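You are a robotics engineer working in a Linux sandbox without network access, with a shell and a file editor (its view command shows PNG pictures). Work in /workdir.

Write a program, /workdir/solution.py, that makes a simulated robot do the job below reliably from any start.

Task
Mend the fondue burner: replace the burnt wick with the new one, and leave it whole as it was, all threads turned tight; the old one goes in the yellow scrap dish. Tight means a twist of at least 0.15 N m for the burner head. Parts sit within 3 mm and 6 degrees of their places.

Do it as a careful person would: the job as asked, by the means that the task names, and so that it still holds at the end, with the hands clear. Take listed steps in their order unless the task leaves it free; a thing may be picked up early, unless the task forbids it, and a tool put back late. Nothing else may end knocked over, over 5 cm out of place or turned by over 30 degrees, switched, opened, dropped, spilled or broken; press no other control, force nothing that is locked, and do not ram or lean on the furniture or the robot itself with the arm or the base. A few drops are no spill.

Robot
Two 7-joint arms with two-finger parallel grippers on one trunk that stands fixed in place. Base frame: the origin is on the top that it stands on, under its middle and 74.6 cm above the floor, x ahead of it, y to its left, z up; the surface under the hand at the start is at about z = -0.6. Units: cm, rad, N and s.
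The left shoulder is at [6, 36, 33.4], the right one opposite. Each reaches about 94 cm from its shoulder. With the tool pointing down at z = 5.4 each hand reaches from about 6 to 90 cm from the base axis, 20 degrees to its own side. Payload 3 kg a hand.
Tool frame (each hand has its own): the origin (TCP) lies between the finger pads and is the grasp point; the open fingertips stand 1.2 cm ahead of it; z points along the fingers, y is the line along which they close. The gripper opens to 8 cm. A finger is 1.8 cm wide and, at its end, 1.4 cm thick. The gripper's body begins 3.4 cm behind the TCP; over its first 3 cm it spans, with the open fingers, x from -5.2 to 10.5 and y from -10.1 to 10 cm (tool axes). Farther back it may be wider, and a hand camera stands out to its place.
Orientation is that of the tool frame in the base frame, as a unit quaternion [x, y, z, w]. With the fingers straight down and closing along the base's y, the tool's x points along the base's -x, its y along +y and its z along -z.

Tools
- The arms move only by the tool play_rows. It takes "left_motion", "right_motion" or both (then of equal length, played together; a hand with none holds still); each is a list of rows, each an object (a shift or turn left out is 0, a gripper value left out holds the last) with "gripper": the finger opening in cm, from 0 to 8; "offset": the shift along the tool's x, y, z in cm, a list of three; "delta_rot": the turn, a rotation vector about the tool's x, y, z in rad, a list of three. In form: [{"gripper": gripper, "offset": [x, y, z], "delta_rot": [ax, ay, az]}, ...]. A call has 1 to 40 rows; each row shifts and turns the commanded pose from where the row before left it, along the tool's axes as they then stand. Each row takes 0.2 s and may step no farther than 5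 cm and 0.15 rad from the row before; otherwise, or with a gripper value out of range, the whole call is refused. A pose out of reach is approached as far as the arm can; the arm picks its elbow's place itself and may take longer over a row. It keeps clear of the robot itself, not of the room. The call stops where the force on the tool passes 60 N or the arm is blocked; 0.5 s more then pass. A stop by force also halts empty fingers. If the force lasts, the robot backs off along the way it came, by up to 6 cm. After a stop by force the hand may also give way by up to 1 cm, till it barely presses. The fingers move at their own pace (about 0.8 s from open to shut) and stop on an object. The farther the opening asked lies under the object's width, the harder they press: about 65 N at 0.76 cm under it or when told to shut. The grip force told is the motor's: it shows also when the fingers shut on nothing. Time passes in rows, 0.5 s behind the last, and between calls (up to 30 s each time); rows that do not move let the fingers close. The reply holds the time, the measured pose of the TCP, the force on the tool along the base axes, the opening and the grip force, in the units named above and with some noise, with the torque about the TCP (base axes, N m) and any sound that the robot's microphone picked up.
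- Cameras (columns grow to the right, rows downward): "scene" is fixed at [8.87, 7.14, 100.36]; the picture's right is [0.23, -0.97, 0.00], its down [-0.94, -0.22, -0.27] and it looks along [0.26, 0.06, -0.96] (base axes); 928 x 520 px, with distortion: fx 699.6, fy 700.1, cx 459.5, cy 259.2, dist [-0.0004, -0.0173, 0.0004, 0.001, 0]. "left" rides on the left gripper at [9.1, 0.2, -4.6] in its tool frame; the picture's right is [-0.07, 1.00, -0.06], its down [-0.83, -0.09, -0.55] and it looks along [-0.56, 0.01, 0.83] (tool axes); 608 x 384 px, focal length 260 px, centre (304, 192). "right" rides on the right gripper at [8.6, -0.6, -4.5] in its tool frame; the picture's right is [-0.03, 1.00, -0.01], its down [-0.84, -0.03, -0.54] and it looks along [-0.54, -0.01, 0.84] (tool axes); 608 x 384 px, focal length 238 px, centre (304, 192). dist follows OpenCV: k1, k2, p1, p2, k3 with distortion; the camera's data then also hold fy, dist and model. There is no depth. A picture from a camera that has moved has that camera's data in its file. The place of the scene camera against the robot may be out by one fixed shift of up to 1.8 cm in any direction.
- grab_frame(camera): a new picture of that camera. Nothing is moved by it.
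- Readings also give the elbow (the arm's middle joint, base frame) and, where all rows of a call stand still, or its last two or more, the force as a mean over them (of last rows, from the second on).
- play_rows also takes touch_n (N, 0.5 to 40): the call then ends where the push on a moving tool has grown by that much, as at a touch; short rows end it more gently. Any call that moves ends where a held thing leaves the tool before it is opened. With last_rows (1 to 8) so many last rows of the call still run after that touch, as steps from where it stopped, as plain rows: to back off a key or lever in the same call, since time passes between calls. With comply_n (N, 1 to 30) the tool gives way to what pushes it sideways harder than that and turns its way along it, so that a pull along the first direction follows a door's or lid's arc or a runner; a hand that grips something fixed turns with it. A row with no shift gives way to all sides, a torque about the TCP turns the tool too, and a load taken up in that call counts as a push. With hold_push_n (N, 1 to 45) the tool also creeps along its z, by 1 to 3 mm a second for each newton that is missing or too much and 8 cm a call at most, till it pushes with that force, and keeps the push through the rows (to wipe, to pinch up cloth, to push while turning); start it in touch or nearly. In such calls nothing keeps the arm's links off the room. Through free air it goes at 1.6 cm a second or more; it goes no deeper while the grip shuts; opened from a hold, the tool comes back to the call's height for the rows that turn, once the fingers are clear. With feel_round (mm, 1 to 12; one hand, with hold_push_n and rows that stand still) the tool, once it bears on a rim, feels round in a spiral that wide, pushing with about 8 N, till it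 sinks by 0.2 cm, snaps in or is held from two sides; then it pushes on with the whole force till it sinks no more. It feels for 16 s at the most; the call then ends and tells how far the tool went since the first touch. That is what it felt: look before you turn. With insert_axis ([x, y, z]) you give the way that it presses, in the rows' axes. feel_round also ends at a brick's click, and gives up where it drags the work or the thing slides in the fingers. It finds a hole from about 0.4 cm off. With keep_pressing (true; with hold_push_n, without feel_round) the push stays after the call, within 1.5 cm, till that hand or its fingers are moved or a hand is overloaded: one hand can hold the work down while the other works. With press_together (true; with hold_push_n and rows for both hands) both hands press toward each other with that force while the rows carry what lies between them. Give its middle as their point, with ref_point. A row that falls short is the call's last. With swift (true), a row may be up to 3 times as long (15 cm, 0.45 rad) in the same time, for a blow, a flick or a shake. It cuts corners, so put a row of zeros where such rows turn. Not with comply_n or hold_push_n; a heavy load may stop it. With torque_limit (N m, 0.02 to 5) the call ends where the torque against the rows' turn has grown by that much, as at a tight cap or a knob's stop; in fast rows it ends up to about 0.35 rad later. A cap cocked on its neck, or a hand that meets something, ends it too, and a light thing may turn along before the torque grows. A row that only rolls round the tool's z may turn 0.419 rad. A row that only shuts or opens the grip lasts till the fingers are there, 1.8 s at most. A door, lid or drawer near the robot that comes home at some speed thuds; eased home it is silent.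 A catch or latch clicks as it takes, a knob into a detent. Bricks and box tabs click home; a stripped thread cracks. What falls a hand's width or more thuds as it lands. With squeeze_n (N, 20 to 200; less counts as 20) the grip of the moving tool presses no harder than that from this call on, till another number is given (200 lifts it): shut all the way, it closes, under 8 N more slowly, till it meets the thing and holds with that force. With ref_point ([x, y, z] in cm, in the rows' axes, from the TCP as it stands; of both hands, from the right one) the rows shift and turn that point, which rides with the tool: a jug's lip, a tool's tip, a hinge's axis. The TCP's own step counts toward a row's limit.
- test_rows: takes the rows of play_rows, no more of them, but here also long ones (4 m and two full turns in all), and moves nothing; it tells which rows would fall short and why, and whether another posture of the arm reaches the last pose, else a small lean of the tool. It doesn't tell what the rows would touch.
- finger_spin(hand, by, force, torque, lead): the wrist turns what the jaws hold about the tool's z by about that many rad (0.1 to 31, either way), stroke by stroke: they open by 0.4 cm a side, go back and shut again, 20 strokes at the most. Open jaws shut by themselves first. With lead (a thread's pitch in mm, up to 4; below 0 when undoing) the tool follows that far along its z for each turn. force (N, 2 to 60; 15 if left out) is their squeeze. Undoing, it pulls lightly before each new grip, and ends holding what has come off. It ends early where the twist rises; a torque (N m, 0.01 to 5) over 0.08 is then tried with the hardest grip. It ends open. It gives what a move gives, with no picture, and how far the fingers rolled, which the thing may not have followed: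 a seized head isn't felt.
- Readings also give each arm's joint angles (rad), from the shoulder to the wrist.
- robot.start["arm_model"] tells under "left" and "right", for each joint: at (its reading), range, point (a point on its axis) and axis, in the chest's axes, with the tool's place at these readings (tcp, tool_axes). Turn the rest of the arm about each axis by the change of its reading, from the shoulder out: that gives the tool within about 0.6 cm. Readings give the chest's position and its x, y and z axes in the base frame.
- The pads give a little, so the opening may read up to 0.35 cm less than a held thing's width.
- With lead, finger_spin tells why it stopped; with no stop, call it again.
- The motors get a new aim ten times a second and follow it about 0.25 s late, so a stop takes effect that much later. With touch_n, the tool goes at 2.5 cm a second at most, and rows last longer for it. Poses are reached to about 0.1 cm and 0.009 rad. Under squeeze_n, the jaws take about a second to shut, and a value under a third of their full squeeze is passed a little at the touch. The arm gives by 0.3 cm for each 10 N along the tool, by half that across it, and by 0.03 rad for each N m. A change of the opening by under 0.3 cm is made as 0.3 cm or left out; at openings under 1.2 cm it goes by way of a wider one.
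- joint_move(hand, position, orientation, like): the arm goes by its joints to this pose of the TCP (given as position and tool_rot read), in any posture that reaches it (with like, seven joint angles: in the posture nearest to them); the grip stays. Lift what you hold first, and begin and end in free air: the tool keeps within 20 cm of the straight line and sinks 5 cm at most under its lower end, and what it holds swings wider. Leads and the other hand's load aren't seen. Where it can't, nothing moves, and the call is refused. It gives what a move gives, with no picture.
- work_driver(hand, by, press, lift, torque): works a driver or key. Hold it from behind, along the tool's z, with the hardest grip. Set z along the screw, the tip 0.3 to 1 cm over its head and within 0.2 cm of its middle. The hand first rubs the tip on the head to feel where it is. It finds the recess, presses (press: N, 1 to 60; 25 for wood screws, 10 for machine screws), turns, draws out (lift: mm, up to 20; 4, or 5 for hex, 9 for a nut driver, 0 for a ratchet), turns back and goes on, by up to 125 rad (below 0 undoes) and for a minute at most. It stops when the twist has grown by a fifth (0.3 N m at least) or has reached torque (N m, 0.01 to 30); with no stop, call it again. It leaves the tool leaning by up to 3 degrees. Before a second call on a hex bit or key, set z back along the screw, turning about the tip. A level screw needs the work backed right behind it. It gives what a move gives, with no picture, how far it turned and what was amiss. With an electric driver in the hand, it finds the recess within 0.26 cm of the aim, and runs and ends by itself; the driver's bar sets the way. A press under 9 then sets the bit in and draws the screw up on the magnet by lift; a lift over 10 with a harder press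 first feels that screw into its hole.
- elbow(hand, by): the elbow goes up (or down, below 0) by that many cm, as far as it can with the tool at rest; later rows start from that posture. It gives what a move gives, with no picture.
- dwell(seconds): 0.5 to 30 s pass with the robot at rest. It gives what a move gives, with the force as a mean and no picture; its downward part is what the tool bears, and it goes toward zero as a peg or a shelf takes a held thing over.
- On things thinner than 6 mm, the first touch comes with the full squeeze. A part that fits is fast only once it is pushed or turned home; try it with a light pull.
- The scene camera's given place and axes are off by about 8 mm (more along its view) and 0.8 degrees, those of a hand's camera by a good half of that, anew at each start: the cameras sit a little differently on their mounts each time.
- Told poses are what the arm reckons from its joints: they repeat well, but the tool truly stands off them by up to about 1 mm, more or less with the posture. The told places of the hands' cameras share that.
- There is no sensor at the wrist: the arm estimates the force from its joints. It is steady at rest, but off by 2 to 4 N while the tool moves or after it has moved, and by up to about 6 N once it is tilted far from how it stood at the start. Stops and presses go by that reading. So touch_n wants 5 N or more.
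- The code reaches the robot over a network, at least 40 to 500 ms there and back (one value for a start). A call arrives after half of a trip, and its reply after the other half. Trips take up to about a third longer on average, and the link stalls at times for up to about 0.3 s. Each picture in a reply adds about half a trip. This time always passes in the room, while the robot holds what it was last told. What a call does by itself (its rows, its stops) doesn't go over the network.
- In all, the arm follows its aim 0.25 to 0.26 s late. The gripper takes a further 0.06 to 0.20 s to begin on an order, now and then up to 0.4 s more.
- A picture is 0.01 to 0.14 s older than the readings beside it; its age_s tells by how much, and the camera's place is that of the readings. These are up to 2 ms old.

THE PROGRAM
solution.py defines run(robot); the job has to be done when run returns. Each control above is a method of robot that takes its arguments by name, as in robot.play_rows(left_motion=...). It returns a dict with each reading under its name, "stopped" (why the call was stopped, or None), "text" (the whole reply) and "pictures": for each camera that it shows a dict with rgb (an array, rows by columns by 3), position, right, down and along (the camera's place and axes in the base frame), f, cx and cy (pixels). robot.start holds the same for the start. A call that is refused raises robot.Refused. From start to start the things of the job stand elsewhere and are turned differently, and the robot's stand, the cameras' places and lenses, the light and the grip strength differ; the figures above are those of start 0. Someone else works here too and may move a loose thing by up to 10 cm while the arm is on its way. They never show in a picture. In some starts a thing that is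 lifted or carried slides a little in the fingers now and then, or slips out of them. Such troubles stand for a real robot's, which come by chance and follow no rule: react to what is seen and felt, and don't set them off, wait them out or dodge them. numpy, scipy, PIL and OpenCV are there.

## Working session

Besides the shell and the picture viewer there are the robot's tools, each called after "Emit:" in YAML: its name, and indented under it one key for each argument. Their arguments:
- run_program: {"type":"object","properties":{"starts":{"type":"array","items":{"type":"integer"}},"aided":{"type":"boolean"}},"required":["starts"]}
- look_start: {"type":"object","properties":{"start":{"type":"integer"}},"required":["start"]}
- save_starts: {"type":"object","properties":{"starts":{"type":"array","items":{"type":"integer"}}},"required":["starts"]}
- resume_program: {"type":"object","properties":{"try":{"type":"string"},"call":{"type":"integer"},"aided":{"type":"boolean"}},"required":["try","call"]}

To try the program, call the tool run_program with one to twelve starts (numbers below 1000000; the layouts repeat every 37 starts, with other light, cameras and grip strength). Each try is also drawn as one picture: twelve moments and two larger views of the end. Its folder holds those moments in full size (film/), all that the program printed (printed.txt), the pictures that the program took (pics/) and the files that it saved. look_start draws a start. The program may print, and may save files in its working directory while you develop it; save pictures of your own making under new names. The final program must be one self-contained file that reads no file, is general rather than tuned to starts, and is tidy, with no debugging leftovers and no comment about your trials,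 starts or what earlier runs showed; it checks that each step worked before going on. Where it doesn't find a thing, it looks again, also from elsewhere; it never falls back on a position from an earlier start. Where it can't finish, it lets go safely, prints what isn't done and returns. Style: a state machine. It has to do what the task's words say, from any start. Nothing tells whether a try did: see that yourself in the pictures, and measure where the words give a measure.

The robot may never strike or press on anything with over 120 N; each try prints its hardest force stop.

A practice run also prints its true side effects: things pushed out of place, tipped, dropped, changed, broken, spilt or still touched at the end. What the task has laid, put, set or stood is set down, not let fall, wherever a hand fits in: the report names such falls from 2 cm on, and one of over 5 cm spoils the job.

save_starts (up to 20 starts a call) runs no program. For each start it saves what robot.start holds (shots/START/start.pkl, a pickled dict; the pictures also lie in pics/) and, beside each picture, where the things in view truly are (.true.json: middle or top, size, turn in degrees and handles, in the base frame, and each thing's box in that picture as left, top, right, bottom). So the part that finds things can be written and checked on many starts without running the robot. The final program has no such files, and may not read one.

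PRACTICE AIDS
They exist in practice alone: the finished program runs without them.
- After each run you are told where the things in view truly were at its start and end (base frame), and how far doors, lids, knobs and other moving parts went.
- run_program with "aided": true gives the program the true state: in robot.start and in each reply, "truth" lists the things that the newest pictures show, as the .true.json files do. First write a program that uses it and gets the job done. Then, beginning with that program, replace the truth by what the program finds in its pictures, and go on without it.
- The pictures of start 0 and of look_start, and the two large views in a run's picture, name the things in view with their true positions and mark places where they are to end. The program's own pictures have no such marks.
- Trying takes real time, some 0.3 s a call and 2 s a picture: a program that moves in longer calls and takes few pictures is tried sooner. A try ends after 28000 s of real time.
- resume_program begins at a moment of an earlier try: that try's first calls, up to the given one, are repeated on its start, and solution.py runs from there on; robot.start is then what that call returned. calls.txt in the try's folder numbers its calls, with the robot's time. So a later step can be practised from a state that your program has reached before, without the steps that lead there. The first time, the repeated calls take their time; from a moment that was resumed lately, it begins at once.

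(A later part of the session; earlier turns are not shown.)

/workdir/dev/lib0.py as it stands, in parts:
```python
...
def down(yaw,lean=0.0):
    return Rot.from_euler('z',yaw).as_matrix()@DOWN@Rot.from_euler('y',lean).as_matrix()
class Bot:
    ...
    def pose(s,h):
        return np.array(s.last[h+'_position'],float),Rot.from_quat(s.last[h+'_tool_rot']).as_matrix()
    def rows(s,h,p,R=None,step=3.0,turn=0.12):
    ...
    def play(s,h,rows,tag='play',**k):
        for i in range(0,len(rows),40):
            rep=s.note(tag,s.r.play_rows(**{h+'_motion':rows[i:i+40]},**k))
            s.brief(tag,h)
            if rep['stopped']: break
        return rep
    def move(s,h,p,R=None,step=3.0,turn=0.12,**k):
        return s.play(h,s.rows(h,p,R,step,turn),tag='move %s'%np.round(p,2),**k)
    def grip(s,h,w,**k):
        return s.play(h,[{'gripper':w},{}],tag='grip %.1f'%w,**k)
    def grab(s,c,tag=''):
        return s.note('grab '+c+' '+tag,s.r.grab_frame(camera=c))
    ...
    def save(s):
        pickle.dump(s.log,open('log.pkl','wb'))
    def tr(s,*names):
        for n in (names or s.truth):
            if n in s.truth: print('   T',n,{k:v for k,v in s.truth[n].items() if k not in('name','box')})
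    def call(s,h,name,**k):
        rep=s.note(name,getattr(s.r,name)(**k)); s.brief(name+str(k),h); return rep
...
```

View /workdir/pics/m.png

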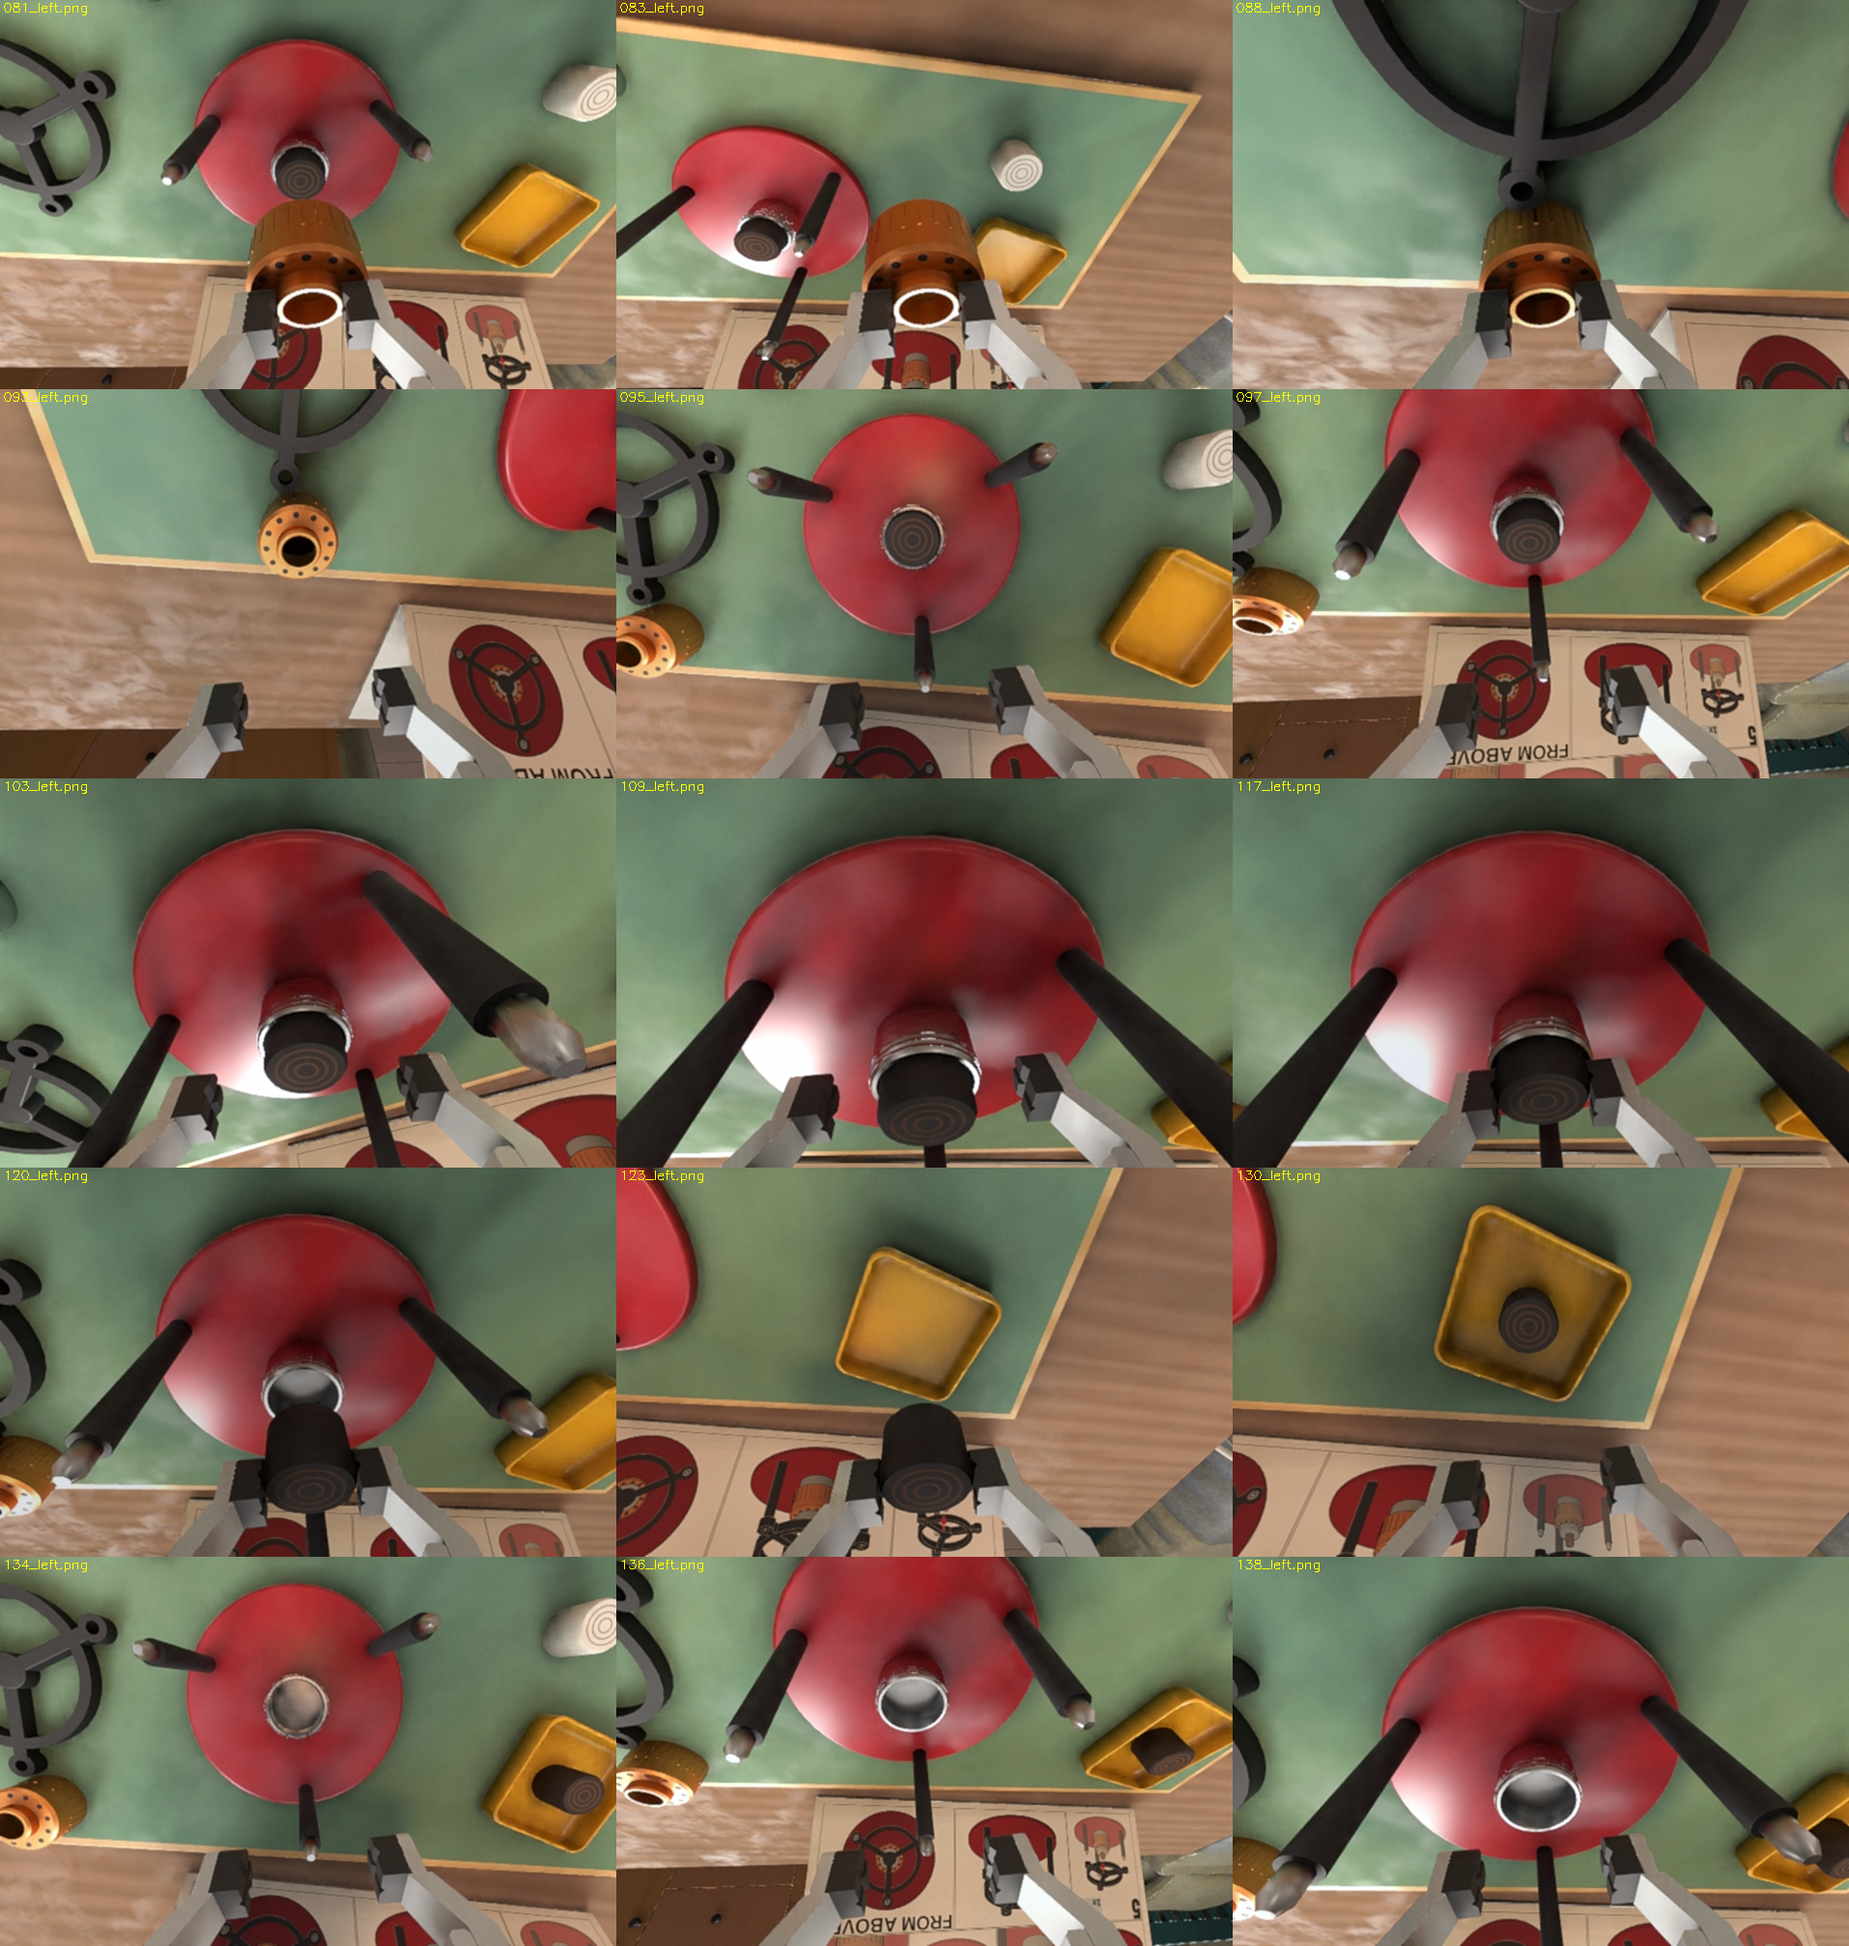

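```bash
cd /workdir; tail -1 runs/007_start0/calls.txt; cat > dev/e6.py <<'E'
def run(robot):
    b=Bot(robot); h='left'
    try:
        b.call(h,'dwell',seconds=0.5)
        c=np.array([35.27,0.50,0]); yaw=np.radians(9); y0=np.radians(-3)
        u=np.array([np.cos(y0),np.sin(y0),0]); v=np.array([-u[1],u[0],0]); R=down(yaw)
        w=np.array([28.9,20.5,0])
        b.move(h,c+14*Z); b.move(h,w+14*Z,R); b.grip(h,6); b.grab(h,'new'); b.move(h,w+6*Z); b.grab(h,'new');b.move(h,w+3.65*Z,R,step=0.5)
        b.grip(h,0,squeeze_n=30)
        b.move(h,w+14.5*Z,step=1.5); b.grab(h,'held new'); b.tr('new wick')
        b.move(h,c+14.5*Z,R,step=1.5)
        for off in (0.3,0.2,0.1,0):
            b.move(h,c+off*u+7.7*Z,R,step=1); b.grab(h,'over cup'); b.tr('new wick')
            b.play(h,[{'offset':[0,0,0.15]}]*20,tag='off %.1f'%off,touch_n=5); b.grab(h,'in cup'); b.tr('new wick','burner stand')
        b.grip(h,4.2); b.move(h,c+14*Z); b.grab(h,'seated'); b.tr('new wick')
        s=np.array([44.3,-19.0,0])
        b.move(h,s+14*Z,R); b.move(h,s+7*Z,R); b.grip(h,3.6); b.move(h,s+4*Z,R,step=0.2,touch_n=6)
        b.play(h,[{'offset':[0,0,-0.05]}]); b.grip(h,0,squeeze_n=200)
        b.move(h,s+15.5*Z,step=1.5); b.move(h,c+15.5*Z,R,step=1.5)
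        for off in (0.3,0.2,0.1,0):
            b.move(h,c+off*u+10.3*Z,R,step=1); b.grab(h,'over cup'); b.tr('burner head')
            b.play(h,[{'offset':[0,0,0.15]}]*22,tag='off %.1f'%off,touch_n=5); b.grab(h,'on cup'); b.tr('burner head','burner stand')
        b.play(h,[{}]*3,tag='press',hold_push_n=8,keep_pressing=True)
        b.grab(h,'on cup'); b.tr('burner head','burner stand')
        for i in range(4):
            b.play(h,[{'delta_rot':[0,0,0.15]}]*4,tag='do',hold_push_n=8,keep_pressing=True,torque_limit=0.3); b.grab(h,'turning'); b.tr('burner head','burner stand')
        rep=b.call(h,'finger_spin',hand=h,by=20,force=40,lead=3,torque=0.08)
        b.grab(h,'spun'); b.tr('burner head','burner stand')
    finally:
        b.save()
E
cat dev/lib0.py dev/e6.py > solution.py
```

```text
112 213.2 s grab_frame
```

Emit:
resume_program:
  try: "runs/007_start0"
  call: 112
  aided: true

```text
start 0: the program ran to its end; ended at 329 s after 68 calls; force stops 0; side effects: fb base was pushed out of place; fb base is still touched; picture: runs/008_start0/film.png
truly, at the start (base frame, cm): new wick middle [28.9, 20.5, 2.0], turned 20.0 degrees; snuffer middle [35.2, 0.4, 7.4], turned -93.0 degrees; pot support middle [36.3, 0.3, 9.6], turned -93.0 degrees; burner head middle [35.2, 0.4, 4.9], turned -93.0 degrees; yellow scrap dish top [40.8, 22.6, 1.0], turned -110.0 degrees; fondue burner leaflet middle [63.1, 10.8, 12.7], turned -96.0 degrees; scrap dish middle [40.8, 22.6, 1.6], turned 70.0 degrees
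truly, at the end (base frame, cm): new wick middle [28.9, 20.5, 2.0], turned 20.0 degrees; snuffer middle [24.2, -9.0, 1.9], turned -86.0 degrees; pot support middle [35.1, -19.6, 1.2], turned -93.0 degrees; burner head middle [44.3, -19.9, 2.4], turned 87.0 degrees; burnt wick middle [40.7, 22.5, 2.4], turned -82.0 degrees; green work board middle [35.2, 0.4, 0.0], turned -93.0 degrees; burner stand middle [38.6, -8.0, 5.9], turned -75.0 degrees; scrap dish middle [40.8, 22.6, 1.6], turned 70.0 degrees; fondue burner leaflet middle [63.1, 10.8, 12.7], turned -96.0 degrees
, 'tilt': 11, 'foot_top_z': [0.1, 13.2]}
press t 317.6 p [35.29, 0.44, 6.6] q [-0.079, 0.997, -0.003, 0.003] F [-1.8, 2.5, 7.3] T [-0.36, -0.19, 0.19] w 0.0 49.7 j7 1.934 stop  []
   T burner head {'centre': [44.3, -19.0, 2.4], 'size': [5.0, 5.0, 3.7], 'yaw': 91.0, 'tilt': 0, 'foot_top_z': [0.6, 4.3]}
   T burner stand {'centre': [40.4, -9.5, 6.6], 'size': [16.2, 16.2, 9.5], 'yaw': -82.0, 'tilt': 11, 'foot_top_z': [0.0, 13.2]}
do t 319.6 p [35.34, 0.4, 6.53] q [0.216, 0.976, -0.005, 0.0] F [0.0, 1.5, 7.6] T [-0.44, -0.13, 0.22] w 0.0 50.3 j7 1.335 stop  []
   T burner head {'centre': [44.1, -18.6, 2.9], 'size': [5.0, 5.0, 3.7], 'yaw': 90.0, 'tilt': 11, 'foot_top_z': [0.4, 5.4]}
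   T burner stand {'centre': [39.4, -9.2, 6.6], 'size': [16.2, 16.2, 9.5], 'yaw': -80.0, 'tilt': 11, 'foot_top_z': [-0.2, 13.4]}
do t 321.6 p [35.37, 0.43, 6.49] q [0.497, 0.868, -0.005, 0.0] F [-0.5, -0.2, 8.0] T [-0.24, -0.15, 0.16] w 0.0 49.0 j7 0.728 stop  []
   T burner head {'centre': [43.8, -17.9, 3.4], 'size': [5.0, 5.0, 3.7], 'yaw': 88.0, 'tilt': 30, 'foot_top_z': [0.2, 6.7]}
   T burner stand {'centre': [38.3, -8.2, 6.5], 'size': [16.2, 16.2, 9.5], 'yaw': -77.0, 'tilt': 10, 'foot_top_z': [-0.1, 13.0]}
do t 323.6 p [35.28, 0.47, 5.94] q [0.733, 0.681, 0.001, 0.0] F [-1.4, 0.5, 0.1] T [-0.12, -0.19, 0.1] w 0.0 49.4 j7 0.134 stop  []
   T burner head {'centre': [44.3, -19.9, 2.4], 'size': [5.0, 5.0, 3.7], 'yaw': 87.0, 'tilt': 0, 'foot_top_z': [0.6, 4.3]}
   T burner stand {'centre': [38.7, -8.1, 5.9], 'size': [16.2, 16.2, 9.5], 'yaw': -75.0, 'tilt': 5, 'foot_top_z': [0.2, 11.6]}
do t 325.6 p [35.35, 0.39, 5.57] q [0.9, 0.437, -0.002, 0.001] F [0.4, -2.1, 8.8] T [-0.17, -0.02, 0.13] w 0.0 49.4 j7 -0.463 stop  []
   T burner head {'centre': [44.3, -19.9, 2.4], 'size': [5.0, 5.0, 3.7], 'yaw': 87.0, 'tilt': 0, 'foot_top_z': [0.6, 4.3]}
   T burner stand {'centre': [38.5, -8.0, 5.9], 'size': [16.2, 16.2, 9.5], 'yaw': -75.0, 'tilt': 6, 'foot_top_z': [0.4, 11.5]}
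finger_spin{'hand': 'left', 'by': 20, 'force': 40, 'lead': 3, 'torque': 0.08} t 328.3 p [35.33, 0.41, 5.7] q [0.9, 0.437, -0.002, 0.002] F [-1.2, 1.9, 2.6] T [-0.17, -0.19, 0.02] w 0.0 50.1 j7 -0.461 stop the jaws are shut, and hold nothing ['fingers rolled: 0.0', 'strokes: 0']
   T burner head {'centre': [44.3, -19.9, 2.4], 'size': [5.0, 5.0, 3.7], 'yaw': 87.0, 'tilt': 0, 'foot_top_z': [0.6, 4.3]}
   T burner stand {'centre': [38.6, -8.0, 5.9], 'size': [16.2, 16.2, 9.5], 'yaw': -75.0, 'tilt': 5, 'foot_top_z': [0.3, 11.5]}
```

```bash
cd /workdir; sed -e 's/ q \[[^]]*\]//' -e "s/'size': \[[^]]*\], //" runs/008_start0/printed.txt | cut -c1-150 | head -54
```

```text
dwell{'seconds': 0.5} t 213.3 p [35.2, 0.44, 8.02] F [-1.2, 1.0, 1.2] T [-0.11, -0.19, 0.26] w 4.64 0.1 j7 1.702 stop  []
move [35.27  0.5  14.  ] t 214.5 p [35.26, 0.51, 14.01] F [-1.6, 0.9, 0.1] T [-0.13, -0.39, 0.11] w 4.64 0.1 j7 1.576 stop  []
move [28.9 20.5 14. ] t 217.0 p [28.97, 20.52, 14.01] F [-1.3, 1.0, 0.5] T [-0.12, -0.28, 0.2] w 4.64 0.0 j7 1.393 stop  []
grip 6.0 t 218.4 p [29.04, 20.45, 14.07] F [-1.3, 1.1, 0.7] T [-0.13, -0.23, 0.16] w 6.05 0.1 j7 1.393 stop  []
move [28.9 20.5  6. ] t 219.8 p [29.04, 20.45, 14.07] F [-1.3, 1.1, 0.6] T [-0.12, -0.22, 0.17] w 6.05 0.0 j7 1.393 stop  ["left hand out of reach, ap
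move [28.9  20.5   3.65] t 221.5 p [29.05, 20.44, 13.51] F [-0.8, 1.4, 0.7] T [-0.18, -0.12, 0.17] w 6.05 0.1 j7 1.384 stop  ["left hand out of reach,
grip 0.0 t 225.2 p [29.05, 20.45, 13.49] F [-0.7, 1.4, 0.8] T [-0.19, -0.12, 0.17] w 0.0 49.4 j7 1.384 stop  []
move [28.9 20.5 14.5] t 226.2 p [28.87, 20.56, 14.44] F [0.0, 1.4, 0.8] T [-0.16, 0.02, 0.06] w 0.0 49.7 j7 1.396 stop  []
   T new wick {'centre': [28.9, 20.5, 2.0], 'yaw': 20.0, 'tilt': 0, 'foot_top_z': [0.6, 3.4]}
move [35.27  0.5  14.5 ] t 230.6 p [35.31, 0.44, 14.64] F [-1.0, 1.6, 1.1] T [-0.15, -0.14, 0.12] w 0.0 49.4 j7 1.461 stop  []
move [35.57  0.48  7.7 ] t 232.8 p [35.54, 0.49, 7.61] F [-1.7, 1.1, 1.2] T [-0.22, -0.22, 0.15] w 0.0 50.2 j7 1.73 stop  []
   T new wick {'centre': [28.9, 20.5, 2.0], 'yaw': 20.0, 'tilt': 0, 'foot_top_z': [0.6, 3.4]}
off 0.3 t 237.7 p [35.62, 0.52, 5.24] F [-0.7, 1.4, 0.7] T [-0.18, -0.22, 0.2] w 0.0 49.7 j7 1.819 stop stopped in row 18 (left hand): the force on th
   T new wick {'centre': [28.9, 20.5, 2.0], 'yaw': 20.0, 'tilt': 0, 'foot_top_z': [0.6, 3.4]}
   T burner stand {'centre': [35.3, 0.5, 5.4], 'yaw': -82.0, 'tilt': 0, 'foot_top_z': [0.6, 10.1]}
move [35.47  0.49  7.7 ] t 239.5 p [35.43, 0.47, 7.71] F [0.5, 1.3, -0.2] T [-0.22, 0.01, -0.03] w 0.0 49.5 j7 1.766 stop  []
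   T new wick {'centre': [28.9, 20.5, 2.0], 'yaw': 20.0, 'tilt': 0, 'foot_top_z': [0.6, 3.4]}
off 0.2 t 244.8 p [35.43, 0.45, 4.66] F [-0.2, 1.6, 0.5] T [-0.18, -0.07, 0.16] w 0.0 48.9 j7 1.827 stop  []
   T new wick {'centre': [28.9, 20.5, 2.0], 'yaw': 20.0, 'tilt': 0, 'foot_top_z': [0.6, 3.4]}
   T burner stand {'centre': [35.3, 0.5, 5.4], 'yaw': -82.0, 'tilt': 0, 'foot_top_z': [0.6, 10.1]}
move [35.37  0.49  7.7 ] t 246.8 p [35.38, 0.52, 7.68] F [-1.4, 1.6, 0.2] T [-0.03, -0.16, 0.12] w 0.0 49.4 j7 1.787 stop  []
   T new wick {'centre': [28.9, 20.5, 2.0], 'yaw': 20.0, 'tilt': 0, 'foot_top_z': [0.6, 3.4]}
off 0.1 t 252.0 p [35.35, 0.46, 4.72] F [-0.2, 1.0, 0.2] T [-0.07, -0.07, 0.2] w 0.0 49.6 j7 1.841 stop  []
   T new wick {'centre': [28.9, 20.5, 2.0], 'yaw': 20.0, 'tilt': 0, 'foot_top_z': [0.6, 3.4]}
   T burner stand {'centre': [35.3, 0.5, 5.4], 'yaw': -82.0, 'tilt': 0, 'foot_top_z': [0.6, 10.1]}
move [35.27  0.5   7.7 ] t 253.8 p [35.3, 0.61, 7.64] F [-0.8, 0.4, -0.6] T [-0.04, -0.2, 0.07] w 0.0 49.1 j7 1.789 stop  []
   T new wick {'centre': [28.9, 20.5, 2.0], 'yaw': 20.0, 'tilt': 0, 'foot_top_z': [0.6, 3.4]}
off 0.0 t 259.1 p [35.32, 0.55, 4.74] F [-1.3, 1.9, 0.4] T [-0.22, -0.27, 0.12] w 0.0 49.1 j7 1.843 stop  []
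   T new wick {'centre': [28.9, 20.5, 2.0], 'yaw': 20.0, 'tilt': 0, 'foot_top_z': [0.6, 3.4]}
   T burner stand {'centre': [35.3, 0.5, 5.4], 'yaw': -82.0, 'tilt': 0, 'foot_top_z': [0.6, 10.1]}
grip 4.2 t 265.5 p [35.29, 0.53, 4.75] F [-1.4, 2.4, 0.5] T [-0.26, -0.27, 0.07] w 0.22 0.1 j7 1.843 stop  []
move [35.27  0.5  14.  ] t 267.1 p [35.2, 0.54, 13.6] F [-0.9, 1.3, -10.9] T [-0.15, -0.23, 0.14] w 0.22 0.1 j7 1.689 stop  []
   T new wick {'centre': [28.9, 20.5, 2.0], 'yaw': 20.0, 'tilt': 0, 'foot_top_z': [0.6, 3.4]}
move [ 44.3 -19.   14. ] t 269.5 p [40.55, -10.98, 13.82] F [-2.1, 0.1, -10.0] T [-0.12, -0.33, 0.17] w 0.22 0.0 j7 1.857 stop  ['left hand out of rea
move [ 44.3 -19.    7. ] t 270.5 p [40.65, -10.95, 13.86] F [-1.9, -0.1, -9.9] T [-0.06, -0.36, 0.16] w 0.22 0.2 j7 1.855 stop  ['left hand out of rea
grip 3.6 t 276.5 p [40.64, -10.95, 13.85] F [-2.2, -0.3, -9.9] T [-0.04, -0.4, 0.16] w 0.22 0.0 j7 1.864 stop  []
move [ 44.3 -19.    4. ] t 277.7 p [40.87, -10.99, 13.65] F [-2.4, -0.2, -9.7] T [-0.05, -0.35, 0.18] w 0.22 0.1 j7 1.859 stop  ['left hand out of rea
move [ 44.3 -19.    4. ] t 279.0 p [40.97, -11.06, 13.39] F [-1.5, 0.4, -8.6] T [-0.05, -0.23, 0.27] w 0.22 0.0 j7 1.868 stop  ['left hand out of reac
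play t 280.0 p [40.98, -11.06, 13.4] F [-1.5, 0.3, -8.6] T [-0.04, -0.23, 0.27] w 0.22 0.0 j7 1.868 stop  []
grip 0.0 t 281.4 p [41.01, -11.07, 13.7] F [-1.3, 0.6, 0.8] T [-0.08, -0.22, 0.12] w 0.0 49.5 j7 1.859 stop  []
move [ 44.3 -19.   15.5] t 282.4 p [41.09, -11.04, 13.73] F [-1.5, 0.6, 0.4] T [-0.13, -0.23, 0.16] w 0.0 49.9 j7 1.864 stop  ['left hand out of reach
move [35.27  0.5  15.5 ] t 285.0 p [35.27, 0.5, 15.46] F [-0.7, 1.7, 0.8] T [0.02, -0.23, 0.1] w 0.0 49.8 j7 1.913 stop  []
move [35.57  0.48 10.3 ] t 287.0 p [35.59, 0.47, 10.36] F [-1.7, -0.1, 0.8] T [-0.02, -0.25, 0.26] w 0.0 49.6 j7 1.913 stop  []
   T burner head {'centre': [44.3, -19.0, 2.4], 'yaw': 91.0, 'tilt': 0, 'foot_top_z': [0.6, 4.3]}
off 0.3 t 292.6 p [35.61, 0.47, 7.06] F [-1.4, 0.6, 1.4] T [-0.06, -0.23, 0.21] w 0.0 49.4 j7 1.92 stop  []
   T burner head {'centre': [44.3, -19.0, 2.4], 'yaw': 91.0, 'tilt': 0, 'foot_top_z': [0.6, 4.3]}
   T burner stand {'centre': [40.4, -9.5, 6.6], 'yaw': -82.0, 'tilt': 11, 'foot_top_z': [0.1, 13.2]}
move [35.47  0.49 10.3 ] t 294.8 p [35.46, 0.51, 10.31] F [-1.0, 0.8, -0.3] T [-0.16, -0.15, 0.1] w 0.0 49.3 j7 1.911 stop  []
   T burner head {'centre': [44.3, -19.0, 2.4], 'yaw': 91.0, 'tilt': 0, 'foot_top_z': [0.6, 4.3]}
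off 0.2 t 300.4 p [35.46, 0.49, 7.0] F [-0.6, 0.5, 0.0] T [0.03, -0.2, 0.11] w 0.0 49.5 j7 1.918 stop  []
   T burner head {'centre': [44.3, -19.0, 2.4], 'yaw': 91.0, 'tilt': 0, 'foot_top_z': [0.6, 4.3]}
   T burner stand {'centre': [40.4, -9.5, 6.6], 'yaw': -82.0, 'tilt': 11, 'foot_top_z': [0.1, 13.2]}
move [35.37  0.49 10.3 ] t 302.4 p [35.43, 0.56, 10.23] F [-0.8, 0.7, 0.3] T [-0.23, -0.29, 0.07] w 0.0 49.3 j7 1.923 stop  []
   T burner head {'centre': [44.3, -19.0, 2.4], 'yaw': 91.0, 'tilt': 0, 'foot_top_z': [0.6, 4.3]}
```

```bash
cd /workdir; grep -o "hand out of reach.*" runs/008_start0/printed.txt | cut -c50-330 | head -5; python3 - <<'E'
import pickle,numpy as np
for r,sl in (('007',slice(0,60)),('008',slice(0,8))):
    L=pickle.load(open(f'/workdir/runs/{r}_start0/log.pkl','rb'))
    for tag,rep in L[sl]:
        if 'left_joint angles' in rep and not tag.startswith('grip'): print(r,rep['t'],np.round(rep['left_position']),np.round(rep['left_joint angles'],2),np.round(rep['left_elbow']))
E
```

```text
an: row 1 (row 1: the arm would meet the robot's body; short by 2.7 cm and 0.0 rad)"]
an: row 2 (row 2: the arm would meet the robot's body; short by 0.4 cm and 0.0 rad)"]
an: row 5 (row 5: joint 1 at its end (1 is at the shoulder); short by 0.8 cm and 0.0 rad)']
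an: row 1 (row 1: joint 1 at its end (1 is at the shoulder); short by 2.7 cm and 0.0 rad)']
an: row 2 (row 2: joint 1 at its end (1 is at the shoulder); short by 0.3 cm and 0.0 rad)']
007 122.2 [35.  1.  8.] [ 1.56  0.32 -0.6   2.5   0.46  0.42  2.08] [11. 20. 61.]
007 123.7 [35.  1.  8.] [ 1.56  0.32 -0.6   2.5   0.46  0.42  2.08] [11. 20. 61.]
007 125.9 [35.  0. 11.] [ 1.81  0.28 -0.87  2.51  0.47  0.5   2.07] [ 9. 21. 62.]
007 128.1 [35.  1. 15.] [ 2.25  0.27 -1.32  2.51  0.47  0.63  2.08] [ 6. 23. 63.]
007 131.3 [35.  0. 16.] [ 2.05  0.14 -1.14  2.52  0.25  0.57  0.85] [ 9. 26. 64.]
007 134.3 [29. 12. 15.] [ 1.62 -0.46 -0.99  2.91 -0.69  0.62  1.42] [13. 46. 64.]
007 140.4 [ 44. -19.  15.] [ 1.61  0.75 -0.78  1.69  0.62  0.96  0.75] [11. 10. 53.]
007 142.6 [ 44. -19.   6.] [ 1.55  0.9  -0.67  1.67  0.72  0.83  0.7 ] [12.  7. 48.]
007 145.0 [ 44. -19.   5.] [ 1.53  0.92 -0.66  1.66  0.73  0.82  0.7 ] [12.  7. 47.]
007 148.4 [ 44. -19.  15.] [ 1.61  0.75 -0.77  1.7   0.62  0.95  0.75] [11. 10. 53.]
007 149.4 [ 46. -19.  13.] [ 1.55  0.81 -0.74  1.65  0.64  0.94  0.71] [12.  9. 51.]
007 152.1 [41.  1. 13.] [ 1.53  0.37 -0.82  2.25  0.65  0.97  0.39] [13. 19. 61.]
007 154.3 [36.  1. 14.] [ 2.2   0.31 -1.22  2.6   0.16  0.33  1.01] [ 5. 21. 63.]
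007 158.2 [35.  0. 11.] [ 1.66  0.24 -0.72  2.52  0.37  0.46  0.23] [10. 22. 63.]
007 160.4 [35.  1.  8.] [ 1.56  0.35 -0.6   2.5   0.52  0.4   0.12] [11. 19. 61.]
007 162.4 [35.  1.  7.] [ 1.54  0.37 -0.58  2.49  0.54  0.39  0.11] [11. 18. 60.]
007 163.8 [35.  1.  9.] [ 1.6   0.3  -0.65  2.51  0.45  0.42  0.17] [11. 20. 62.]
007 165.6 [35.  1. 11.] [ 1.74  0.26 -0.8   2.52  0.41  0.47  0.73] [ 9. 22. 63.]
007 168.0 [35.  0.  7.] [ 1.65  0.38 -0.68  2.49  0.6   0.43  0.58] [10. 18. 60.]
007 171.8 [35.  0.  5.] [ 1.57  0.45 -0.57  2.46  0.7   0.37  0.52] [10. 16. 59.]
007 173.4 [35.  1.  9.] [ 1.68  0.32 -0.73  2.5   0.52  0.45  0.64] [10. 20. 61.]
007 176.8 [35.  0.  7.] [ 1.63  0.39 -0.65  2.49  0.6   0.41  0.59] [10. 18. 60.]
007 179.9 [35.  0.  5.] [ 1.57  0.43 -0.58  2.47  0.66  0.38  0.55] [10. 16. 59.]
007 180.9 [35.  0.  5.] [ 1.58  0.43 -0.59  2.47  0.66  0.38  0.55] [10. 17. 59.]
007 186.6 [35.  1.  9.] [ 1.67  0.32 -0.71  2.5   0.51  0.44  0.65] [10. 20. 61.]
007 188.8 [35.  0. 14.] [ 1.79  0.15 -0.88  2.53  0.22  0.52  0.86] [10. 25. 64.]
007 192.8 [41. 23. 14.] [ 1.41 -0.25 -1.15  2.8  -0.49  0.49  0.86] [13. 41. 65.]
007 195.3 [41. 23.  6.] [ 1.26  0.29 -0.7   2.73  0.81  0.27 -0.09] [16. 23. 62.]
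007 198.4 [41. 23.  4.] [ 1.17  0.36 -0.6   2.7   0.92  0.25 -0.16] [17. 22. 61.]
007 202.4 [41. 23. 15.] [ 1.31 -0.27 -1.04  2.79 -0.46  0.54  0.83] [12. 42. 65.]
007 204.6 [44. 23. 11.] [ 1.57  0.21 -1.19  2.62  0.46  0.61  0.11] [14. 27. 64.]
007 206.5 [41. 23. 15.] [ 2.43  0.34 -1.95  2.78  0.61  0.58  0.08] [ 5. 25. 64.]
007 208.9 [40.  1. 14.] [ 1.67  0.45 -0.97  2.23  0.72  1.04  0.35] [11. 18. 60.]
007 211.1 [36.  1. 13.] [ 2.33  0.45 -1.27  2.6   0.54  0.35  0.75] [ 1. 19. 61.]
007 213.0 [35.  0.  8.] [ 1.83  0.43 -0.85  2.48  0.74  0.49  0.5 ] [ 7. 17. 60.]
008 211.9 [35.  0.  8.] [ 2.86 -0.59 -2.09  2.45 -0.98  0.62  1.7 ] [28. 35. 58.]
008 213.3 [35.  0.  8.] [ 2.86 -0.58 -2.09  2.45 -0.98  0.62  1.7 ] [28. 35. 58.]
008 214.5 [35.  1. 14.] [ 2.62 -0.49 -1.81  2.48 -0.78  0.7   1.58] [24. 37. 60.]
008 217.0 [29. 21. 14.] [ 1.4  -0.69 -1.12  3.03 -1.    0.74  1.39] [10. 54. 60.]
008 219.8 [29. 20. 14.] [ 1.41 -0.68 -1.12  3.02 -1.    0.75  1.39] [10. 54. 60.]
```

View /workdir/runs/008_start0/film.png

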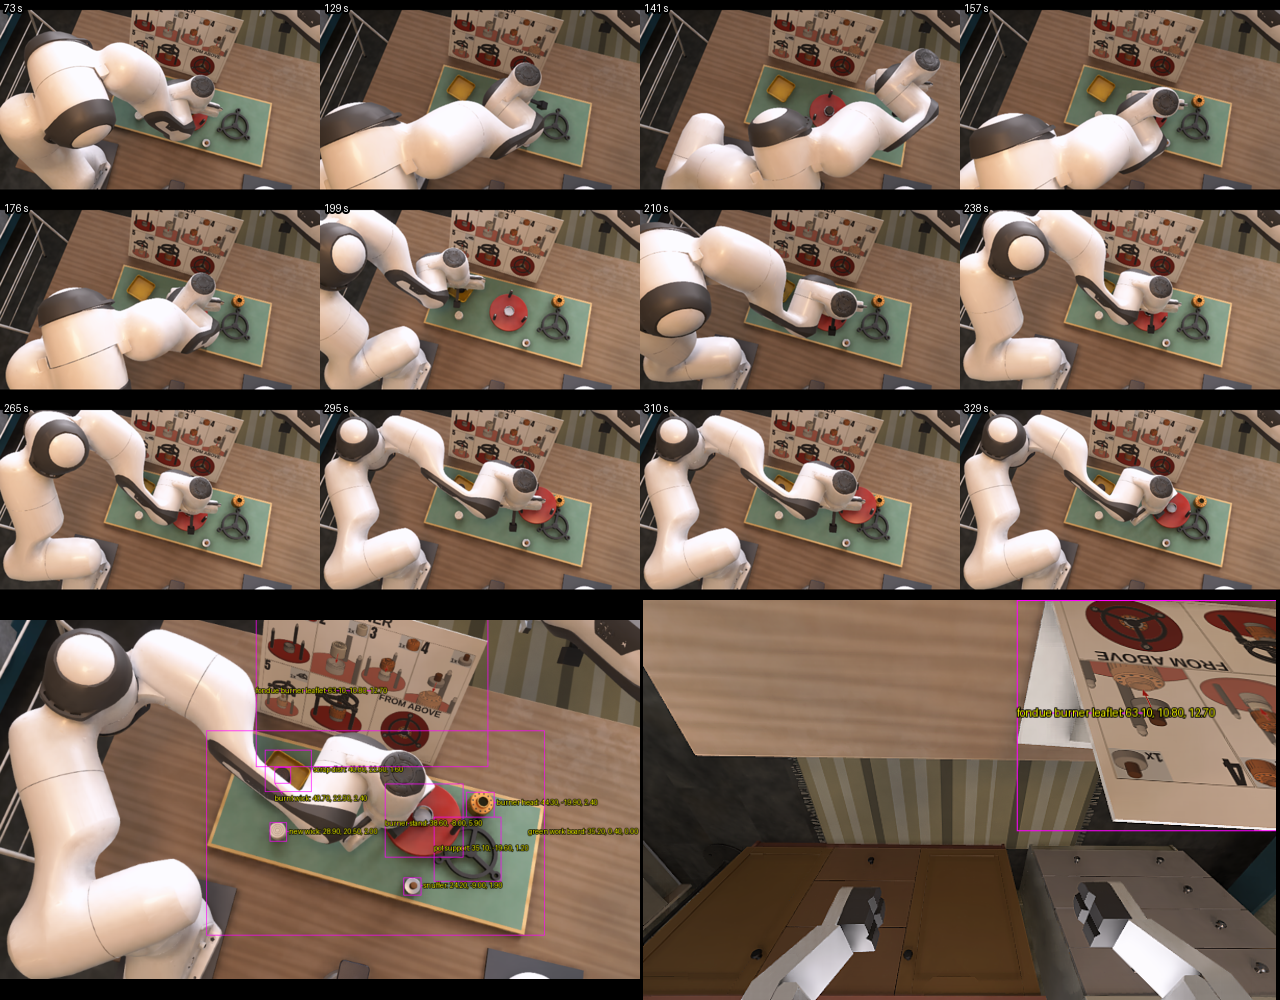

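```bash
cd /workdir; python3 - <<'E'
import pickle,numpy as np,cv2
out=[]
for s in (4,17,29,32,30,26):
    p=pickle.load(open(f'shots/{s}/start.pkl','rb'))['pictures']['scene']
    im=np.clip((p['rgb'][...,::-1]/255.)**0.7*255,0,255).astype(np.uint8).copy()
    def pr(X):
        d=np.array(X,float)-p['position']; z=d@p['along']
        if z<5: return None
        return int(p['cx']+p['f']*(d@p['right'])/z),int(p['cy']+p['f']*(d@p['down'])/z)
    for x in range(-20,101,20):
        for y in range(-80,121,20):
            q=pr([x,y,-0.6])
            if q: cv2.circle(im,q,2,(0,255,0),-1); cv2.putText(im,f'{x},{y}',q,0,0.33,(255,255,0),1)
    for z in range(0,90,10):
        q=pr([0,0,z])
        if q: cv2.circle(im,q,2,(0,0,255),-1)
    print(s,p['position'])
    out.append(im)
cv2.imwrite('pics/m.png',np.vstack([np.hstack(out[i:i+2]) for i in (0,2,4)]))
E
cat > dev/e7.py <<'E'
def run(robot):
    b=Bot(robot); h='right'
    def test(tag,*poses):
        p0,R0=b.pose(h); rows=[]
        for p,R in poses:
            rows.append({'offset':(R0.T@(np.array(p)-p0)).tolist(),'delta_rot':Rot.from_matrix(R0.T@R).as_rotvec().tolist()}); p0,R0=np.array(p,float),R
        t=time.time(); r=robot.test_rows(right_motion=rows); print(tag,'%.1fs'%(time.time()-t),r['text'][:200]); return r
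    try:
        w=np.array(b.truth['new wick']['centre']); w[2]+=1.6
        p,R=b.pose('left'); b.move('left',[p[0],p[1],42]); b.move('left',[36,52,48],down(0.5)); print(b.last['left_joint angles'])
        p,R=b.pose(h); b.move(h,[p[0],p[1],38]); b.move(h,[30,5,25],down(0.8)); print(b.last['right_joint angles'],b.last['right_elbow'])
        r=test('pole',([2,0,25],down(1.57))); 
        for x in (14,10,6): test('pole %d'%x,([x,0,25],down(1.57)))
        for y in (0.5,1.0,1.57,2.0,2.6,3.1):
            for lean in (0,-0.3):
                R=down(y,lean); r=test('wick yaw %.1f lean %.1f'%(y,lean),(w-12*R[:,2],R),(w,R))
        print({k:v for k,v in r.items() if k!='truth'})
        for d in ([34,31,3.9],[38,35,3.9],[40,39,3.9]):
            test('dish %s'%d,(np.array(d)+10*Z,down(1.1)),(d,down(1.1)))
        R=down(2.0)
        b.move(h,w+[8,-3,16],R,touch_n=10); print(b.last['right_joint angles'],b.last['right_elbow']); b.grab('scene')
        b.move(h,w+12*Z,R,touch_n=10); print(b.last['right_joint angles'],b.last['right_elbow']); b.grab(h)
        b.move(h,w,R,touch_n=10); print(b.last['right_joint angles'],b.last['right_elbow']); b.grab('scene')
    finally:
        b.save()
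E
cat dev/lib0.py dev/e7.py > solution.py
```

```text
4 [ -4.88   8.07 101.13]
17 [-5.21  3.25 97.01]
29 [-47.58 -31.85  88.63]
32 [ 3.48 88.35 65.78]
30 [ -5.38 -13.31 127.81]
26 [69.81 -6.84 94.6 ]
```

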